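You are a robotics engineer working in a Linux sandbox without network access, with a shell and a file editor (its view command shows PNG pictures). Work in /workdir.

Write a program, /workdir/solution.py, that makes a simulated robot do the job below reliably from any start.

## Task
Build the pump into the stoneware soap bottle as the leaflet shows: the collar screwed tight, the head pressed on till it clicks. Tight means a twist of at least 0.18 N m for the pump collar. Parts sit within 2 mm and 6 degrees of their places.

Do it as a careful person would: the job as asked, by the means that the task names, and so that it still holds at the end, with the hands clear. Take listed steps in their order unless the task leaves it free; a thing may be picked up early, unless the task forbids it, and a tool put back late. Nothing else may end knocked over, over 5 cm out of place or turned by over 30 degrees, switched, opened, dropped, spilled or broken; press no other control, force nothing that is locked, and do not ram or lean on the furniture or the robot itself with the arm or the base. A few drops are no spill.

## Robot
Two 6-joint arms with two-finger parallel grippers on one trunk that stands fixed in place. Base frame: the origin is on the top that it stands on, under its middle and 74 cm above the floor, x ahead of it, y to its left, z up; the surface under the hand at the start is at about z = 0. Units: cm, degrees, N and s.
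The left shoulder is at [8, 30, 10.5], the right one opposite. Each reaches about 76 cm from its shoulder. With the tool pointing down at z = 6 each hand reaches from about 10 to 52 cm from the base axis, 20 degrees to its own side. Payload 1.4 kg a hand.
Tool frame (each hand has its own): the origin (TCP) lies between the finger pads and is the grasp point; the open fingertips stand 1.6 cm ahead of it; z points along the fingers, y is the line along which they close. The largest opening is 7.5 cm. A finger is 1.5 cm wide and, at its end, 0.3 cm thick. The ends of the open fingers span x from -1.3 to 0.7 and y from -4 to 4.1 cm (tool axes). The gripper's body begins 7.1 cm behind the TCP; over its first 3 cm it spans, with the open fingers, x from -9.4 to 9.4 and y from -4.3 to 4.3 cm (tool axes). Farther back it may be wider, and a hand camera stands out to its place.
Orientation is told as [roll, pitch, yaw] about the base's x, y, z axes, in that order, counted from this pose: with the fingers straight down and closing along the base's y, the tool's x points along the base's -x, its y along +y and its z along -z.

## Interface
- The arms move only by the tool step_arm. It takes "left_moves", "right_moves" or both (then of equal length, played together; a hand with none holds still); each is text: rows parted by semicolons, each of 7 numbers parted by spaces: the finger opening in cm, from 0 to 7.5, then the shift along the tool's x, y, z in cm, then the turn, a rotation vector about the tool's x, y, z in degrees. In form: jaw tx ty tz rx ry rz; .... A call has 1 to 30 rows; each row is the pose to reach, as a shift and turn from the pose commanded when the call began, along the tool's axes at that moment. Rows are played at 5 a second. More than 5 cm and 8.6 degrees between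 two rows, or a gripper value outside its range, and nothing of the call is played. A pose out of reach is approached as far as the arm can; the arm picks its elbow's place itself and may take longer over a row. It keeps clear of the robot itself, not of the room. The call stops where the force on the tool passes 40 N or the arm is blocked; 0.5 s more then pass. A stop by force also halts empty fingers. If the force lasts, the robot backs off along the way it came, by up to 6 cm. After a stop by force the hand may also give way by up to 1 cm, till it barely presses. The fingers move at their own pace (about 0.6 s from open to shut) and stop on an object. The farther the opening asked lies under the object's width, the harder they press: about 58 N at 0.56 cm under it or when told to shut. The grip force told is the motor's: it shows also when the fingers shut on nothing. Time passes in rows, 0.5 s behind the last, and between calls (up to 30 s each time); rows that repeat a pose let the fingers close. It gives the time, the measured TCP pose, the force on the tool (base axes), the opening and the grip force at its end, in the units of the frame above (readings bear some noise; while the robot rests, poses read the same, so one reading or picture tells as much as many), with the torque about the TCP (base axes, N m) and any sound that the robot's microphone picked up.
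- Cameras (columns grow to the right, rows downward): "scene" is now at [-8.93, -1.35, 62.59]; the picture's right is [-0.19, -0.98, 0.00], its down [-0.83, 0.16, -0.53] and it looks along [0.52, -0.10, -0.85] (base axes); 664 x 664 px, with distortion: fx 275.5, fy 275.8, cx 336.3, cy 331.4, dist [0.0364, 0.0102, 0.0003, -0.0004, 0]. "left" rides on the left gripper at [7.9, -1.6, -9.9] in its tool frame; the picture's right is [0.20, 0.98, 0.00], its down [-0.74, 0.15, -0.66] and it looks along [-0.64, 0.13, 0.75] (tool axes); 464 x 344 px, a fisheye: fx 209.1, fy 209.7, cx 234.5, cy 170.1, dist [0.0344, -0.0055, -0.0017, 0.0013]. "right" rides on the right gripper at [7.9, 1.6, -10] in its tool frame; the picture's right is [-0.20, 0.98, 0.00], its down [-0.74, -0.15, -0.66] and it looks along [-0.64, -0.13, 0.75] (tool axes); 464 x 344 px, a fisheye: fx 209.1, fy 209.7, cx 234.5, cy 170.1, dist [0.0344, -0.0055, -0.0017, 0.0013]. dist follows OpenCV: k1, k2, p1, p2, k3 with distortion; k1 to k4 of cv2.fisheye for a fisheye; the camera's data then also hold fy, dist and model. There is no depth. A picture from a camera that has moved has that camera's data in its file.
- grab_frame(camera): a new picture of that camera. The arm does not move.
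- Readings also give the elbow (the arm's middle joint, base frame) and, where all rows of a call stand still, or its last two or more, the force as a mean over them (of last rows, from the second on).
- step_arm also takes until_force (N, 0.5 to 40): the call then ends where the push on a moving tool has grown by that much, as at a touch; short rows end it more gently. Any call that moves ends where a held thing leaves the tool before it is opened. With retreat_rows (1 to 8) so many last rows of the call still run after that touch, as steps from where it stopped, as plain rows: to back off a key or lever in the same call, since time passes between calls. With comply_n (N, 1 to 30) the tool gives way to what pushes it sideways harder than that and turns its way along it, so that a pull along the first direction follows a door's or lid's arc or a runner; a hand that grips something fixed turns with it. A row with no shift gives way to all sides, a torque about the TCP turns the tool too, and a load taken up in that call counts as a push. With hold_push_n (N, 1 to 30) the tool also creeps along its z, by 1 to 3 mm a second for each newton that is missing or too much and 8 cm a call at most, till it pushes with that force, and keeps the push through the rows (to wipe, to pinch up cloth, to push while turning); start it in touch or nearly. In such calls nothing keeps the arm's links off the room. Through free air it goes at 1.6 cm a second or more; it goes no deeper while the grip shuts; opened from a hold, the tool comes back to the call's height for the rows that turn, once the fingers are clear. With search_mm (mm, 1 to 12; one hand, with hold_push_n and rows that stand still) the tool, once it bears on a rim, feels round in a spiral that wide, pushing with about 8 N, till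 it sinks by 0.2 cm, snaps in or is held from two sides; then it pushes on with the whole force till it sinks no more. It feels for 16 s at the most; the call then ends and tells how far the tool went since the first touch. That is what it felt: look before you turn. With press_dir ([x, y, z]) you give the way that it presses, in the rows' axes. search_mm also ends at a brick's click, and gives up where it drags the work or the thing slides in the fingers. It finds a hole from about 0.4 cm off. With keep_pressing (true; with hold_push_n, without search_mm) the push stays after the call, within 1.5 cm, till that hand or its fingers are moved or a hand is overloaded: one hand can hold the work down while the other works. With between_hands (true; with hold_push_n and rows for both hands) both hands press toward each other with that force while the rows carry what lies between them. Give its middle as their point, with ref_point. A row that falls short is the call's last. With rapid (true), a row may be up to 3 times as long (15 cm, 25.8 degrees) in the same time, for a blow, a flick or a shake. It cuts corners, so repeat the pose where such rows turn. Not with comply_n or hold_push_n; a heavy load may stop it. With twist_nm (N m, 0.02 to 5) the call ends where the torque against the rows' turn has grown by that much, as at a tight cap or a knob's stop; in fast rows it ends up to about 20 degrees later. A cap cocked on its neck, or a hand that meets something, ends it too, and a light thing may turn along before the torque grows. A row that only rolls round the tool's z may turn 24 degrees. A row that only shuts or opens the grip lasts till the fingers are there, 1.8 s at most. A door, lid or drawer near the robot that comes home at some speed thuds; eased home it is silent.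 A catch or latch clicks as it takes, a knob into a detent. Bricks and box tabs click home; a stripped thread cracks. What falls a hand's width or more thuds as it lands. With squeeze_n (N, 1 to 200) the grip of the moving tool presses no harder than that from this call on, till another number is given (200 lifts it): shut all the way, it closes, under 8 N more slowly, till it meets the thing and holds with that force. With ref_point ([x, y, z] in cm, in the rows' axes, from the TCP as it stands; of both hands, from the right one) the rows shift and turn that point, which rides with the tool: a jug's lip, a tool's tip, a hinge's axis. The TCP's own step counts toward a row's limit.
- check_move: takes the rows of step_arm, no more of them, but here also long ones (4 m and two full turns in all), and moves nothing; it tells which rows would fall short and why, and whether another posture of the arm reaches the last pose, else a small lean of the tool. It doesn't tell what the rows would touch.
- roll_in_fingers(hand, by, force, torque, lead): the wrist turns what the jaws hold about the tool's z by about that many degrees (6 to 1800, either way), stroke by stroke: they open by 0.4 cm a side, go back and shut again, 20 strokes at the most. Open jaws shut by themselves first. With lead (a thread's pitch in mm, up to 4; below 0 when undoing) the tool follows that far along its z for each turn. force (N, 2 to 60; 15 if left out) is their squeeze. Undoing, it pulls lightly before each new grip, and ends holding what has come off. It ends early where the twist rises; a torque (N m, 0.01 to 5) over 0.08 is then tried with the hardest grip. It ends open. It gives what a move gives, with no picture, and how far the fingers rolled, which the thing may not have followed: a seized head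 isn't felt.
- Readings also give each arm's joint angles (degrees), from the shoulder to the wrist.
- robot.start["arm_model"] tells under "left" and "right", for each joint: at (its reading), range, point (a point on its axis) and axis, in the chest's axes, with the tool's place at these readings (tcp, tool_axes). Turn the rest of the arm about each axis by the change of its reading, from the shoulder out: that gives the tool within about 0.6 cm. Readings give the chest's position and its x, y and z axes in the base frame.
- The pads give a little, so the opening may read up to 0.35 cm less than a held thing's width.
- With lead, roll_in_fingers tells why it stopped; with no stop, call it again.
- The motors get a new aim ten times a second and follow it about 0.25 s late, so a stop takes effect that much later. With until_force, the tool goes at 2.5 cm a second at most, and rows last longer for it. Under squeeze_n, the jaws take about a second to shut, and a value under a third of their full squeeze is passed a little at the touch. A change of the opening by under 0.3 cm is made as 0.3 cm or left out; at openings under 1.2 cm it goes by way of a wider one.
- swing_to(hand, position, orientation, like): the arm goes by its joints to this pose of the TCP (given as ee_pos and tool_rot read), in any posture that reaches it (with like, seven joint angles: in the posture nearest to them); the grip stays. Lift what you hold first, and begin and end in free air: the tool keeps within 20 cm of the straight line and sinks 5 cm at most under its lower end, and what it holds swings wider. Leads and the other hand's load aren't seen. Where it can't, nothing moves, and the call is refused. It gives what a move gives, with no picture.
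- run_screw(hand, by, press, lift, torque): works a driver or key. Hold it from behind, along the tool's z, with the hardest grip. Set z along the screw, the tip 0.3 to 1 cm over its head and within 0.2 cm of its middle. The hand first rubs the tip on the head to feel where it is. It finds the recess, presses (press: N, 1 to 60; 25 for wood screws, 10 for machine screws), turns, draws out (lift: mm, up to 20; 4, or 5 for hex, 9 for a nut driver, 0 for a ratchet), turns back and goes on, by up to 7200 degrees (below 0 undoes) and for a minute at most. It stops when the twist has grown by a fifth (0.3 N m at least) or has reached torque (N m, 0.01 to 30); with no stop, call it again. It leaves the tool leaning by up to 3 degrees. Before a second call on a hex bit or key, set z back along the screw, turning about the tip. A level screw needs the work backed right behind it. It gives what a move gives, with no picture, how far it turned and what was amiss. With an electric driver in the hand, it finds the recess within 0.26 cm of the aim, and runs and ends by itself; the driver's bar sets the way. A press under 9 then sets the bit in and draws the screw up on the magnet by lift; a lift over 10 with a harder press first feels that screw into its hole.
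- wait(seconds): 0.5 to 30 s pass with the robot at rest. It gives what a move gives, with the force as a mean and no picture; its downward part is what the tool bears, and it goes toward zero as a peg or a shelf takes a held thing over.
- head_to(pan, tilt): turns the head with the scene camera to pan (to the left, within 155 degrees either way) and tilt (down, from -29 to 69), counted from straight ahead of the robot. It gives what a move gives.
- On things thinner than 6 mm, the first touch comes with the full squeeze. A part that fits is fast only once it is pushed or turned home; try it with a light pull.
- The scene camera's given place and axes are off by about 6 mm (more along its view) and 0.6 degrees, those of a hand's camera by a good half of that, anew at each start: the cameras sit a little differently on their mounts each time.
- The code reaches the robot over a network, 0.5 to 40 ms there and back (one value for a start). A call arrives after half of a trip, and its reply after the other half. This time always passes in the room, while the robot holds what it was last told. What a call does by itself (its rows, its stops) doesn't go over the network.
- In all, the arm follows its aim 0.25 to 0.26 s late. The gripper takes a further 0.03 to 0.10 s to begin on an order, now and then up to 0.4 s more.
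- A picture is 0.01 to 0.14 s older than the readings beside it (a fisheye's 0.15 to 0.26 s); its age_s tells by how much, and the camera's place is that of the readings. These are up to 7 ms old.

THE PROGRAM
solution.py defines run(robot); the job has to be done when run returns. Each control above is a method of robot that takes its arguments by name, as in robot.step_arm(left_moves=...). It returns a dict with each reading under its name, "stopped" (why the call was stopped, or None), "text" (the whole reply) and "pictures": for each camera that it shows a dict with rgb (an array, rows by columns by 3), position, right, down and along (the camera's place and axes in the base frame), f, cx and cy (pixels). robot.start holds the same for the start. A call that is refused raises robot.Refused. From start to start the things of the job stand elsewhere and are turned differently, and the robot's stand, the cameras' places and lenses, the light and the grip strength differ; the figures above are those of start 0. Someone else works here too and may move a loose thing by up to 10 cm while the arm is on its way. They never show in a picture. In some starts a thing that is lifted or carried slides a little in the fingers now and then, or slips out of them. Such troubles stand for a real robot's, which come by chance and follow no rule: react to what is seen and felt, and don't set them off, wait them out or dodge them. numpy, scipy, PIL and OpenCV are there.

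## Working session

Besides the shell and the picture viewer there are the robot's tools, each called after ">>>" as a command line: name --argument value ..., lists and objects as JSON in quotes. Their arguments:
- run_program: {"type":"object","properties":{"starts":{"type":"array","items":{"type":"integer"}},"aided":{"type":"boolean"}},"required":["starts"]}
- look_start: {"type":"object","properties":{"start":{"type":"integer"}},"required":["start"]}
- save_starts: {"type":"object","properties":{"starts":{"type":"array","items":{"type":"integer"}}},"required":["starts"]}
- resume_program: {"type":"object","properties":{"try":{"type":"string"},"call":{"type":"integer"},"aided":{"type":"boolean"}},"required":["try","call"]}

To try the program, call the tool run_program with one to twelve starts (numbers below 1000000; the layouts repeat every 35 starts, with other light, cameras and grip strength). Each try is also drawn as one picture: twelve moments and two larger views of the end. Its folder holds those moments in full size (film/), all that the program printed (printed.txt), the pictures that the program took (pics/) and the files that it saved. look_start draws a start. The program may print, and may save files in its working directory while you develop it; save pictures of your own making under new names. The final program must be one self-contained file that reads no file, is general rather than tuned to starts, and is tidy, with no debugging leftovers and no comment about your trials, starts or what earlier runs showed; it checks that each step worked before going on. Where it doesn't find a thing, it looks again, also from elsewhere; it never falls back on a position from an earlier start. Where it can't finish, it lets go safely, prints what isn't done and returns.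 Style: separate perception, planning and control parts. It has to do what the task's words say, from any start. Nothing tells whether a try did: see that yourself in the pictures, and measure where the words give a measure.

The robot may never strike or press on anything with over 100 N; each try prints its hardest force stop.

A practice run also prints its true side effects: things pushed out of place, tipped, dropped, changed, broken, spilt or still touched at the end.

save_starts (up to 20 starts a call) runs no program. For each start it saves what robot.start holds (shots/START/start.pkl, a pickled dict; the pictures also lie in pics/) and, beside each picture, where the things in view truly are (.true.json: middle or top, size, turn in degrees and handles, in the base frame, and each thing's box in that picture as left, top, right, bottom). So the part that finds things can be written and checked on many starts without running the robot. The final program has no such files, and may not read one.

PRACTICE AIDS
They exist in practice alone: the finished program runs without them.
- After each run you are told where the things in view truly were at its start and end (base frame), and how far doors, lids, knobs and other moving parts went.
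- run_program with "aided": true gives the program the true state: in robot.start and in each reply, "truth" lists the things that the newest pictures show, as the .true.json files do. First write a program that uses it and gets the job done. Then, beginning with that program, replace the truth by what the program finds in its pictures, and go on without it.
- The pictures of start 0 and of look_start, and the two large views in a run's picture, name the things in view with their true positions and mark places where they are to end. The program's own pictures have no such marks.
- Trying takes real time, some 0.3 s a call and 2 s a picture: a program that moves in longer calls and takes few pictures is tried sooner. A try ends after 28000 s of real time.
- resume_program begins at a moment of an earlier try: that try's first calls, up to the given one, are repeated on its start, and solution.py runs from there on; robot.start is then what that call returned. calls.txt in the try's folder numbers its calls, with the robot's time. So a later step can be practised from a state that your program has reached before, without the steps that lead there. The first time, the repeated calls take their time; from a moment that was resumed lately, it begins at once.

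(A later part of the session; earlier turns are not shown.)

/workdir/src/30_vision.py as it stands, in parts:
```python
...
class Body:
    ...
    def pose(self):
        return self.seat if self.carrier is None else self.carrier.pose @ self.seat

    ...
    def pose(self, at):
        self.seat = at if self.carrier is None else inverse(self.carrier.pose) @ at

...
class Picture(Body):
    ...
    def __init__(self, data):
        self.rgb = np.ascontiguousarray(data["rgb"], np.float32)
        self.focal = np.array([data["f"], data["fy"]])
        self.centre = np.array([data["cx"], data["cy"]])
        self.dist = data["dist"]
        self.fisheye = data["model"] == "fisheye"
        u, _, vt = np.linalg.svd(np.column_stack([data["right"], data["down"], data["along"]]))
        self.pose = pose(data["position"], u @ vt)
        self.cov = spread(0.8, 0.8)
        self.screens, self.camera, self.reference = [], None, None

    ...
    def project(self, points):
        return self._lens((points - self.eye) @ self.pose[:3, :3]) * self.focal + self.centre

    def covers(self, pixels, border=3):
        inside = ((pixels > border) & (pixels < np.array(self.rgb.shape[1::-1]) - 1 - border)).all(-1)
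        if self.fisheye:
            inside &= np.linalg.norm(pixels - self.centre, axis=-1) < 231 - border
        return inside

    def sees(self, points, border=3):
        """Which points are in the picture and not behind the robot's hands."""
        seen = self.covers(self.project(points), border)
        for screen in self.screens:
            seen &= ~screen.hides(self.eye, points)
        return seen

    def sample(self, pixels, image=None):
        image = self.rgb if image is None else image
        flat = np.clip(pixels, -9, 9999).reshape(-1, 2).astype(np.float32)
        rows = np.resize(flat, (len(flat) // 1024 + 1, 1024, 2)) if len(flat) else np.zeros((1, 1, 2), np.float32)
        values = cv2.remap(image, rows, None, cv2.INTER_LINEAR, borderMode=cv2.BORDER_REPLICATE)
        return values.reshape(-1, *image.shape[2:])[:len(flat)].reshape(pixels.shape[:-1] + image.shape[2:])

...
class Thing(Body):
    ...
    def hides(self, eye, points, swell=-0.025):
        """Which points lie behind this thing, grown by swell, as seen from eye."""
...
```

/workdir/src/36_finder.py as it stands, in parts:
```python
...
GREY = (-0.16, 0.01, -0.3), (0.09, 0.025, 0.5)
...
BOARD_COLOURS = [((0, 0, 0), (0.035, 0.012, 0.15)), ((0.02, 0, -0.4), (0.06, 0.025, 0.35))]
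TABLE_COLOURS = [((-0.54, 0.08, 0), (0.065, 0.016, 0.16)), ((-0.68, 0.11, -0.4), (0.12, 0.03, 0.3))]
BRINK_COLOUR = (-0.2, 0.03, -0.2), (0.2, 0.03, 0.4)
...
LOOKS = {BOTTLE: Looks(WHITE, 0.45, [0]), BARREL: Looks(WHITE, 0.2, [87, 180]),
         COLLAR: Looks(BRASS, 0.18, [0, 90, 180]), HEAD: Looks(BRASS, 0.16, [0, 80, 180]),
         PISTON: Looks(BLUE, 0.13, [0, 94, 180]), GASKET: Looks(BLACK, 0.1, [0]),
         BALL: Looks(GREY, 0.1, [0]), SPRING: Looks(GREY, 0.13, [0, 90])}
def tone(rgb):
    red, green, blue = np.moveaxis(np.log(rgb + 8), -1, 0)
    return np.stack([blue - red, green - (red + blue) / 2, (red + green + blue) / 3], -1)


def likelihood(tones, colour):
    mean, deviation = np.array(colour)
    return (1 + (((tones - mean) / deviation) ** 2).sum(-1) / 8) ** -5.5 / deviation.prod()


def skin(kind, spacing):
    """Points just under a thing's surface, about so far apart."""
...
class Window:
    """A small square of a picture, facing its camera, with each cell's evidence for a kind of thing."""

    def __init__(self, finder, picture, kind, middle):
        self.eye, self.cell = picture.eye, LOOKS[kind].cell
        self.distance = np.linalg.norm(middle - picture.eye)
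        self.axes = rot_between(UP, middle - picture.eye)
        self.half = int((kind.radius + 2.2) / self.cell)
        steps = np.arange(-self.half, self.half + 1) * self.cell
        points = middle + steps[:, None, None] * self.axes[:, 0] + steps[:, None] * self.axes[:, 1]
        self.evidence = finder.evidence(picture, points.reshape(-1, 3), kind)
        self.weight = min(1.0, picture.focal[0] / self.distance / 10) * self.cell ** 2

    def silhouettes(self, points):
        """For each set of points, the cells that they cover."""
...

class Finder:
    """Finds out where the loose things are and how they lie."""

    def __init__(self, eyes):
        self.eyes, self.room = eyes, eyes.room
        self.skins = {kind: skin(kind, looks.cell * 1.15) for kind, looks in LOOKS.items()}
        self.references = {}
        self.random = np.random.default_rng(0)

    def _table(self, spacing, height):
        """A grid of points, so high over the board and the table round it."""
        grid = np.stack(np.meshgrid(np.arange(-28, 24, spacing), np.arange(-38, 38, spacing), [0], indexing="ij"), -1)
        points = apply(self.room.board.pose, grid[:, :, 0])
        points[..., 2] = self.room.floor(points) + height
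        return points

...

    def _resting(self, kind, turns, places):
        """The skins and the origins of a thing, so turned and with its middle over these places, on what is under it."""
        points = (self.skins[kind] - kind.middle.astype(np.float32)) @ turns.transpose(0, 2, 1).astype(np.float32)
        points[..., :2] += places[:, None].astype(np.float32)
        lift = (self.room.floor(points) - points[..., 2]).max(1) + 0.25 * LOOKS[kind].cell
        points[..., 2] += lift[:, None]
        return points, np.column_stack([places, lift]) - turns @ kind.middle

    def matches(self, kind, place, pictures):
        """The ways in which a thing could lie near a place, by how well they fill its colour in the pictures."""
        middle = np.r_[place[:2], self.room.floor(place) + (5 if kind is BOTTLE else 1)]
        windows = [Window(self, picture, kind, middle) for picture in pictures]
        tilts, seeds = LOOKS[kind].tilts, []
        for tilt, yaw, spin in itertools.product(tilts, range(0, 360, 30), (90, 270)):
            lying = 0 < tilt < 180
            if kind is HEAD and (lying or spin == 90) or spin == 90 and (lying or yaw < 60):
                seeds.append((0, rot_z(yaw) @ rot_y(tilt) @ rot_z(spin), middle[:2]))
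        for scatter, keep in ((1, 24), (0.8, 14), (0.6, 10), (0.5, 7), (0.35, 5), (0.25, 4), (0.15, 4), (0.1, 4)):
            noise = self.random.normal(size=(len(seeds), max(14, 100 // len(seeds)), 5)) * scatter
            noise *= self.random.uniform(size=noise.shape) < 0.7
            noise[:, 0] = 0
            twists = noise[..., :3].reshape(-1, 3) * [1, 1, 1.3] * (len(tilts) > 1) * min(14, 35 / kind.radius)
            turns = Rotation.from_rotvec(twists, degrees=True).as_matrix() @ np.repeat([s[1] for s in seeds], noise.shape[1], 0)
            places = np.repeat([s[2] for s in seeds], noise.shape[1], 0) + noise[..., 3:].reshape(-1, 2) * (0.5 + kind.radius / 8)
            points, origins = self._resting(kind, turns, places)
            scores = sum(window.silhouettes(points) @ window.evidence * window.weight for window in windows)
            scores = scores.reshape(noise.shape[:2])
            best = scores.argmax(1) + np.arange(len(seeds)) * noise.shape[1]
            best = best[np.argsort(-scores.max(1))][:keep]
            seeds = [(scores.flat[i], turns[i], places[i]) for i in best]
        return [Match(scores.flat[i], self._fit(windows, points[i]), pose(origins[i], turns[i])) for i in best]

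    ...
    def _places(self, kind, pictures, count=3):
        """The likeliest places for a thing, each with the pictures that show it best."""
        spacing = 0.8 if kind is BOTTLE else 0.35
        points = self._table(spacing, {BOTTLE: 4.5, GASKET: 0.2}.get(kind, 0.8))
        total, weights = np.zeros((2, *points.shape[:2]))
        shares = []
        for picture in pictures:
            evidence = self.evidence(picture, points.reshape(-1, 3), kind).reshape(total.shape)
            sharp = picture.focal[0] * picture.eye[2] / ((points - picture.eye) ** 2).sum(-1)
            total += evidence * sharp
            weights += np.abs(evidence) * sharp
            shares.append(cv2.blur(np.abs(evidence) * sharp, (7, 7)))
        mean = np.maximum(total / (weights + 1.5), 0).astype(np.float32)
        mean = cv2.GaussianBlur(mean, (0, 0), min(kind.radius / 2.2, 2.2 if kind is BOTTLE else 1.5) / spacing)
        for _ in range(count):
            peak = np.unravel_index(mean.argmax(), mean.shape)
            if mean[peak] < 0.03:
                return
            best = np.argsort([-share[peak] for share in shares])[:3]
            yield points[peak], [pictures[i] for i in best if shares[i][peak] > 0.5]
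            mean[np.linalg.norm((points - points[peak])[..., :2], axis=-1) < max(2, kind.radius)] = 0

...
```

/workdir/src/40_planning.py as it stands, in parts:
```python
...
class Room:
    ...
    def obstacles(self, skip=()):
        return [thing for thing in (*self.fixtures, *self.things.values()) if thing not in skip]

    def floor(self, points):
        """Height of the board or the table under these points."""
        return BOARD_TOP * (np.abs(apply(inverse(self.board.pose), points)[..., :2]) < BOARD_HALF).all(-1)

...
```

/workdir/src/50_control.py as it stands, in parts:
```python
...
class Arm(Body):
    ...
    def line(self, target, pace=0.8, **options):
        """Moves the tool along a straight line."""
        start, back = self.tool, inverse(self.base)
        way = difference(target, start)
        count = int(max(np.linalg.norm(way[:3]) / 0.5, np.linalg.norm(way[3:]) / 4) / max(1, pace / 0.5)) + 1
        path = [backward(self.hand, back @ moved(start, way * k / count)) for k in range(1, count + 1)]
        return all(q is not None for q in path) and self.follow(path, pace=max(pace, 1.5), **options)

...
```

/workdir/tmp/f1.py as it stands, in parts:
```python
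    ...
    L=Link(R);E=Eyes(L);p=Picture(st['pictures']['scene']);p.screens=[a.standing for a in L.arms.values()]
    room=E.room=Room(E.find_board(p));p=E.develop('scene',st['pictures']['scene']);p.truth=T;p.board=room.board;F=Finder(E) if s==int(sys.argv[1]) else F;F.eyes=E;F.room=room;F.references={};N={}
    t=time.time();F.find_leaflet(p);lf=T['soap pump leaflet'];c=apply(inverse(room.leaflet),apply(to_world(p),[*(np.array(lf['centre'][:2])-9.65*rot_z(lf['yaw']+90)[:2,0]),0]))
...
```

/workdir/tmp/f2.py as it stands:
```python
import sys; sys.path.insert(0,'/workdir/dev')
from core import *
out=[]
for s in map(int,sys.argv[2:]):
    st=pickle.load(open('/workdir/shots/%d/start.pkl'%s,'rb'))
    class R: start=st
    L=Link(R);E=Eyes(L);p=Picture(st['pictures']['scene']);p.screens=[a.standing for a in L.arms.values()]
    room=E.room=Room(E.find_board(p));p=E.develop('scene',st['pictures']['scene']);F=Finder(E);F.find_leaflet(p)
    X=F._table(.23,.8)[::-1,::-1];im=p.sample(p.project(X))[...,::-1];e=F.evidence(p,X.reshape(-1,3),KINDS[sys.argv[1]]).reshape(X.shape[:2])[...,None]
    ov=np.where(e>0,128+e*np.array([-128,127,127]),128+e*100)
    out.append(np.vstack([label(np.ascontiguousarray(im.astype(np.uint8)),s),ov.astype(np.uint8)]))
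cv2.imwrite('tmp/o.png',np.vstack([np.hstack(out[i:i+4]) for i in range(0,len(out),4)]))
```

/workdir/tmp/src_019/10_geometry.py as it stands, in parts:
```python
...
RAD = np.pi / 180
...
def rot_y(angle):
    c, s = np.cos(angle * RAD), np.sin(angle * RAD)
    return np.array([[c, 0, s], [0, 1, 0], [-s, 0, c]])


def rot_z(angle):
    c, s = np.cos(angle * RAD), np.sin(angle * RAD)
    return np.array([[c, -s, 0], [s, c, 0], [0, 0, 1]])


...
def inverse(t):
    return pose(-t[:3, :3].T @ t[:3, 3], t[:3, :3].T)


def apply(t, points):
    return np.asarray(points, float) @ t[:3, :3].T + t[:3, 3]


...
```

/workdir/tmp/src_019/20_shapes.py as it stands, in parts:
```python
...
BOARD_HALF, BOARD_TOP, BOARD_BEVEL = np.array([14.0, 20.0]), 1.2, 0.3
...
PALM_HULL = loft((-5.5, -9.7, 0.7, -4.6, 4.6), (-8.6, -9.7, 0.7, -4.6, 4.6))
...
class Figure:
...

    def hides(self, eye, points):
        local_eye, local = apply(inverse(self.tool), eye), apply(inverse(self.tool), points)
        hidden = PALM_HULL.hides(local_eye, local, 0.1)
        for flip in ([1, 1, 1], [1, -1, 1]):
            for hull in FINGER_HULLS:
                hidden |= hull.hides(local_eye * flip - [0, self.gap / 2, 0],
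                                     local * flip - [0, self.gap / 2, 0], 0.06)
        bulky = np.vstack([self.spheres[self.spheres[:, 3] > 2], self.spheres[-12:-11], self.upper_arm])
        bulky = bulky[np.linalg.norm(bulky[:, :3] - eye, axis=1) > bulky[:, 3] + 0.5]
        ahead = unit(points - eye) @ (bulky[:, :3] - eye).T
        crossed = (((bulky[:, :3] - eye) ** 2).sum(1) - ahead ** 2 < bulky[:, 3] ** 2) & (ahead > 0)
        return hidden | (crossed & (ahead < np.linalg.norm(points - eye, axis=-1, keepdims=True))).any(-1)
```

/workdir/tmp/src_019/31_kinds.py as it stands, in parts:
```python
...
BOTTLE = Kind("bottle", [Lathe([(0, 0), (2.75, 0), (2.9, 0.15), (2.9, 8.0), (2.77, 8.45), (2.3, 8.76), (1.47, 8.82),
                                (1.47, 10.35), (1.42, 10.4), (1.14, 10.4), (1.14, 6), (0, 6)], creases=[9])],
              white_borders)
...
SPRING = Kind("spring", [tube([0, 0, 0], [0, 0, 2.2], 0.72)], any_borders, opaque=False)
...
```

View /workdir/tmp/o.png

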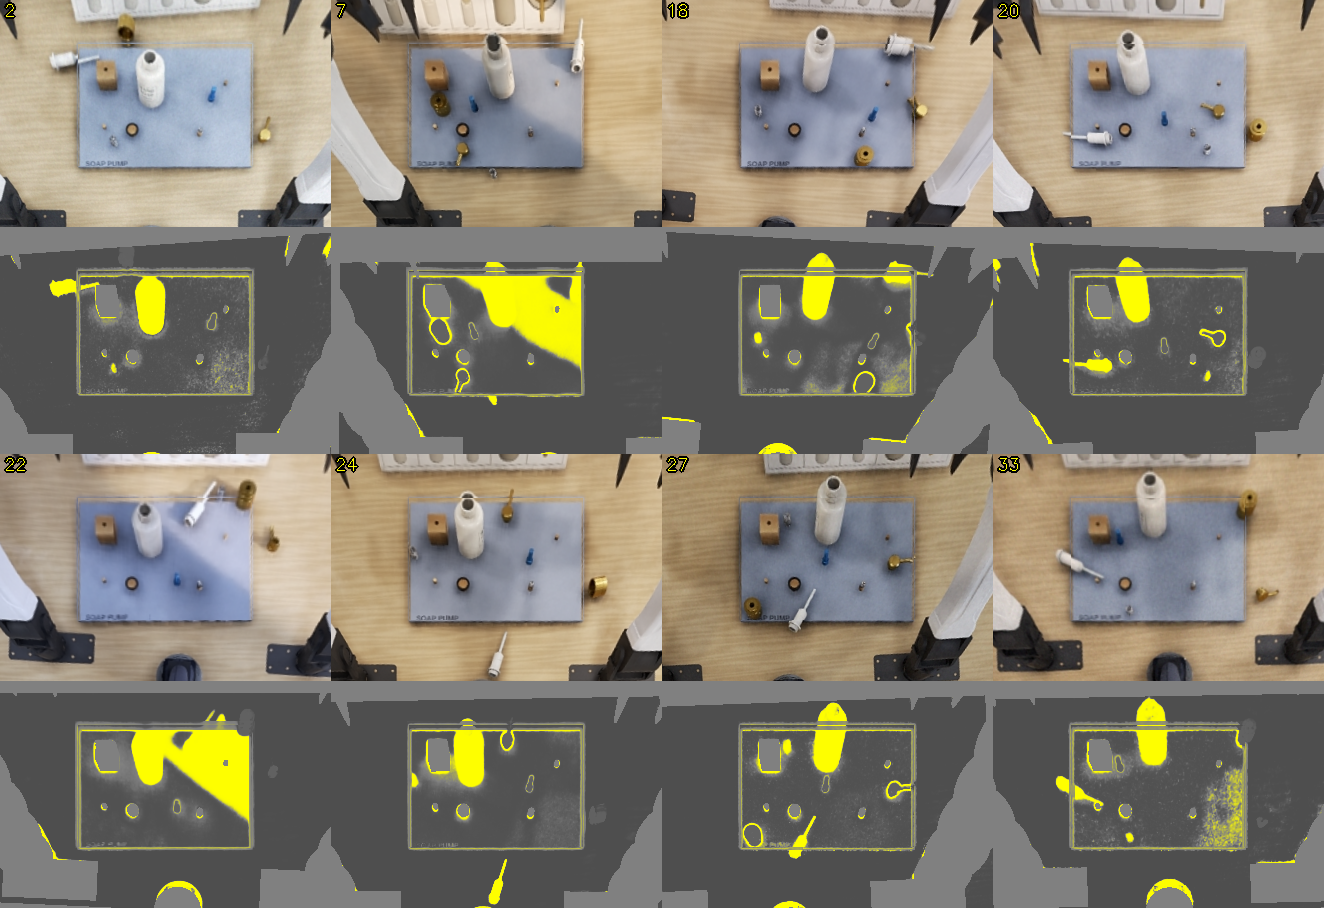

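```bash
cd /workdir && python3 - <<'E'
def sub(f,a,b,n=1):
    s=open(f).read(); assert s.count(a)>=1,(f,a); open(f,'w').write(s.replace(a,b) if n==0 else s.replace(a,b,n))
f='/workdir/src/36_finder.py'
s=open(f).read()
a=s.index('class Finder:');b=s.index('    def _resting(')
s=s[:a]+'''def local_median(values, mask, width):
    """The median of the masked values round each cell of a map; where there are none, the median of all."""
    levels = np.linspace(*np.percentile(values[mask], [0.5, 99.5]), 17)
    step = levels[1] - levels[0] + 1e-6
    above = np.clip((values[..., None] - levels) / step + 0.5, 0, 1).astype(np.float32) - 0.5
    votes = cv2.GaussianBlur(above * mask[..., None], (0, 0), width) + 0.03 * above[mask].mean(0)
    crossing = np.clip(votes[..., :-1] / (votes[..., :-1] - votes[..., 1:] + 1e-9), 0, 1)
    return levels[0] + step * crossing.sum(-1)


class Backdrop:
    """The bare board and table as one picture shows them, under its uneven light."""

    LOW, HIGH, SPACING = np.array([-28.0, -38.0]), np.array([24.0, 38.0]), 0.8

    def __init__(self, room, picture, fallback):
        self.room, self.picture = room, picture
        self.points = self.grid(room, self.SPACING, 0)
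        self.tones = tone(picture.sample(picture.project(self.points)))
        *surfaces, known, _ = self.behind(self.points.reshape(-1, 3))
        known &= np.linalg.norm(self.points - picture.eye, axis=-1).ravel() < 2.3 * picture.eye[2]
        self.masks = [(known & surface).reshape(self.points.shape[:2]) for surface in surfaces]
        self.usual = [np.median(self.tones[mask], 0) if mask.sum() > 100 or fallback is None else fallback.usual[i]
                      for i, mask in enumerate(self.masks)]
        gain = np.clip(TABLE_TONE[0] / (self.usual[1] - self.usual[0])[0], 0.7, 1.6)
        self.gain, self.lights = np.array([gain, gain, 1]), {}

    @classmethod
    def grid(cls, room, spacing, height):
        """Points so high over the board and the table round it."""
        axes = [np.arange(low, high, spacing) for low, high in zip(cls.LOW, cls.HIGH)]
        points = apply(room.board.pose, np.stack(np.meshgrid(*axes, [0], indexing="ij"), -1)[:, :, 0])
        points[..., 2] = room.floor(points) + height
        return points

    def behind(self, points, skip=None):
        """What lies behind points in the picture: is it board, is it table, is it known at all, and where."""
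        room, eye, back = self.room, self.picture.eye, inverse(self.room.board.pose)
        rays = points - eye
        hits = [eye + rays * ((z - eye[2]) / np.minimum(rays[:, 2:], -1e-3)) for z in (BOARD_TOP, 0)]
        top, foot = ((np.abs(apply(back, hit)[:, :2]) - BOARD_HALF).max(1) for hit in hits)
        pixel = np.linalg.norm(rays, axis=1) / self.picture.focal[0]
        hit = np.where(top[:, None] < 0, *hits)
        known = self.picture.sees(points, margin=0.015) & (apply(inverse(room.leaflet), hit)[:, 0] < -pixel)
        known &= (np.hypot(hit[:, 0], hit[:, 1]) > 7.5) & (hit[:, 0] > 0) & (np.abs(hit[:, 1]) < 48)
        known &= (hit[:, 0] > 11) | (np.abs(hit[:, 1]) < 18.5)
        for thing in room.obstacles():
            if thing.kind is not skip and not isinstance(thing.carrier, Arm):
                known[known] = ~thing.hides(eye, hit[known], 0.1 + np.median(pixel))
        return top < -0.3 - pixel, np.minimum(top, foot) > 0.15 + pixel, known, apply(back, hit)[:, :2]

    def light(self, places, width):
        """How board and table differ from their usual tone within about width of these places."""
        if width not in self.lights:
            self.lights[width] = [
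                np.stack([local_median(self.tones[..., k] - usual[k], mask, width / self.SPACING) for k in range(3)], -1)
                if mask.sum() > 100 else 0 * self.tones for mask, usual in zip(self.masks, self.usual)]
        cells = np.clip((places - self.LOW) / self.SPACING, 0, np.array(self.tones.shape[:2]) - 1).round().astype(int)
        return [light[cells[:, 0], cells[:, 1]] * self.gain for light in self.lights[width]]

    def tones_at(self, points):
        return (tone(self.picture.sample(self.picture.project(points))) - self.usual[0]) * self.gain

    def evidence(self, points, kind):
        """For each point: 1 where the picture has a kind's colour, -1 where it shows bare board or table, else 0."""
        tones, table = self.tones_at(points), (self.usual[1] - self.usual[0]) * self.gain
        on_board, on_table, known, places = self.behind(points, kind)
        lights = self.light(places, 2 + kind.radius * (0.6 if kind is BOTTLE else 0.25))
        bare = sum(there * (likelihood(tones - usual - light, lit) + 0.1 * likelihood(tones - usual, lit)
                            + 0.2 * likelihood(tones - usual - light / 2, shaded))
                   for there, usual, light, (lit, shaded)
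                   in zip((~on_table, ~on_board), (0, table), lights, (BOARD_COLOURS, TABLE_COLOURS)))
        brink = 20 * likelihood(tones, BRINK_COLOUR) * ~(on_board | on_table)
        light = np.where(on_table[:, None], lights[1], lights[0])
        own = (likelihood(tones, LOOKS[kind].colour) + likelihood(tones - light, LOOKS[kind].colour)) / 2
        against = 0.5 if kind is SPRING else 1
        return (known * (own / against - bare * against - 0.15) / (own / against + bare + brink + 0.5)).astype(np.float32)


Match = namedtuple("Match", "score fit pose")


class Finder:
    """Finds out where the loose things are and how they lie."""

    def __init__(self, eyes):
        self.eyes, self.room = eyes, eyes.room
        self.skins = {kind: skin(kind, looks.cell * 1.15) for kind, looks in LOOKS.items()}
        self.latest = {}
        self.random = np.random.default_rng(0)

    def backdrop(self, picture):
        if picture.backdrop is None:
            fallback = self.latest.get(picture.camera, self.latest.get("scene"))
            picture.backdrop = self.latest[picture.camera] = Backdrop(self.room, picture, fallback)
        return picture.backdrop

    def find_leaflet(self, picture):
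        """The line where the leaflet stands on the table, behind the board."""
        x, y = np.meshgrid(np.arange(15.5, 30, 0.15), np.arange(-16, 16.1, 1.0))
        tones = self.backdrop(picture).tones_at(apply(self.room.board.pose, np.stack([x, y, 0 * x], -1)))
        paper = likelihood(tones, GREY) > likelihood(tones - TABLE_TONE, TABLE_COLOURS[0])
        lines = [(foot, turn, x - foot + y * np.tan(turn * RAD))
                 for foot in np.arange(16.5, 27, 0.15) for turn in np.arange(-12, 12.1, 1.0)]
        foot, turn, _ = max(lines, key=lambda line: ((paper - 0.5) * np.sign(line[2]) * (np.abs(line[2]) < 1.2)).sum())
        self.room.leaflet = self.room.board.pose @ pose([foot - 0.4, 0, 0], rot_z(turn) @ rot_y(20))

'''+s[b:]
s=s.replace('''TABLE_COLOURS = [((-0.54, 0.08, 0), (0.065, 0.016, 0.16)), ((-0.68, 0.11, -0.4), (0.12, 0.03, 0.3))]''','''TABLE_COLOURS = [((0, 0, 0), (0.055, 0.015, 0.13)), ((-0.14, 0.03, -0.4), (0.12, 0.03, 0.3))]
TABLE_TONE = np.array([-0.54, 0.08, 0])''')
s=s.replace("def __init__(self, finder, picture, kind, middle):\n","def __init__(self, backdrop, kind, middle):\n        picture = backdrop.picture\n").replace("finder.evidence(picture, points.reshape(-1, 3), kind)","backdrop.evidence(points.reshape(-1, 3), kind)")
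s=s.replace("Window(self, picture, ","Window(self.backdrop(picture), ").replace("self.evidence(picture, points.reshape(-1, 3), kind)","self.backdrop(picture).evidence(points.reshape(-1, 3), kind)").replace("self._table(spacing, ","Backdrop.grid(self.room, spacing, ")
s=s.replace('''        """The skins and the origins of a thing, so turned and with its middle over these places, on what is under it."""''','''        """A thing so turned, with its middle over these places, lowered on to what is under it:
        its skins, its origins, and by how far its weight misses its support."""''')
s=s.replace('''        lift = (self.room.floor(points) - points[..., 2]).max(1) + 0.25 * LOOKS[kind].cell
        points[..., 2] += lift[:, None]
        return points, np.column_stack([places, lift]) - turns @ kind.middle
''','''        gaps = points[..., 2] - self.room.floor(points).astype(np.float32)
        lift = 0.25 * LOOKS[kind].cell - gaps.min(1)
        points[..., 2] += lift[:, None]
        ways = np.array([rot_z(turn)[:2, 0] for turn in range(0, 360, 45)], np.float32)
        props = (points - points.mean(1, keepdims=True))[..., :2] @ ways.T - 5 * np.maximum(gaps + lift[:, None] - 0.15, 0)[..., None]
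        return points, np.column_stack([places, lift]) - turns @ kind.middle, np.maximum(-props.max(1).min(1), 0)
''')
s=s.replace('''            points, origins = self._resting(kind, turns, places)
            scores = sum(window.silhouettes(points) @ window.evidence * window.weight for window in windows)
            scores = scores.reshape(noise.shape[:2])
''','''            points, origins, toppling = self._resting(kind, turns, places)
            scores = sum(window.silhouettes(points) @ window.evidence * window.weight for window in windows)
            scores = (scores - np.abs(scores) * 0.25 * np.tanh(2 * toppling)).reshape(noise.shape[:2])
''')
open(f,'w').write(s)
f='/workdir/src/30_vision.py'
sub(f,'self.reference = [], None, None','self.backdrop = [], None, None')
sub(f,'def sees(self, points, border=3):','def sees(self, points, margin=0.0):')
sub(f,'''        """Which points are in the picture and not behind the robot's hands."""
        seen = self.covers(self.project(points), border)
        for screen in self.screens:
            seen &= ~screen.hides(self.eye, points)
''','''        """Which points are in the picture and not behind the robot's arms, nor within margin (radians) of them."""
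        seen = self.covers(self.project(points))
        for screen in self.screens:
            seen[seen] = ~screen.hides(self.eye, points[seen], margin)
''')
f='/workdir/src/20_shapes.py'
sub(f,'''    def hides(self, eye, points):
        local_eye, local = apply(inverse(self.tool), eye), apply(inverse(self.tool), points)
        hidden = PALM_HULL.hides(local_eye, local, 0.1)
''','''    def hides(self, eye, points, margin=0.0):
        local_eye, local = apply(inverse(self.tool), eye), apply(inverse(self.tool), points)
        swell = margin * np.linalg.norm(local_eye)
        hidden = PALM_HULL.hides(local_eye, local, 0.1 + swell)
''')
sub(f,'self.gap / 2, 0], 0.06)','self.gap / 2, 0], 0.06 + swell)')
sub(f,'< bulky[:, 3] ** 2) & (ahead > 0)','< (bulky[:, 3] + swell) ** 2) & (ahead > 0)')
E
sed -i 's/F.references={}/F.latest={}/' tmp/f1.py; sed -i 's/X=F._table(.23,.8)/X=Backdrop.grid(room,.23,.8)/; s/F.evidence(p,X/F.backdrop(p).evidence(X/' tmp/f2.py
python3 tmp/f1.py $(seq 0 34) | grep '!!\|NONE' ; python3 tmp/f2.py spring 2 7 18 22
```

```text
 7 leaf -0.2 | bot 0.81 0.3 | bar 0.77 5.7!! t91 | col 0.80 0.3 | hea 0.78 0.5 | pis 0.80 0.3 | spr 0.73 0.3 t153 2.2s fill 0.97 0.79
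19 leaf 0.5 | bot 0.83 0.3 | bar 0.60 5.3!! | col 0.83 0.3 | hea 0.72 0.6 | pis 0.79 0.4 | spr 0.72 0.3 t82 2.8s fill 0.99 0.96
21 leaf 0.1 | bot 0.82 0.4 | bar 0.34 1.9!! | col 0.78 1.1 t100 | hea 0.67 1.7!! t-29 | pis 0.79 0.4 | spr 0.61 0.3 t97 2.8s fill 0.98 0.75
26 leaf -0.2 | bot 0.83 0.3 | bar 0.63 0.9 | col 0.78 0.6 t169 | hea 0.75 0.6 t31 | pis 0.78 0.3 | spr 0.60 10.7!! t90 2.5s fill 0.99 0.90
29 leaf -0.1 | bot 0.84 0.3 | bar 0.76 5.7!! t92 | col 0.82 0.5 t174 | hea 0.79 0.2 t57 | pis 0.80 0.2 | spr 0.75 0.5 2.3s fill 0.99 0.92
```

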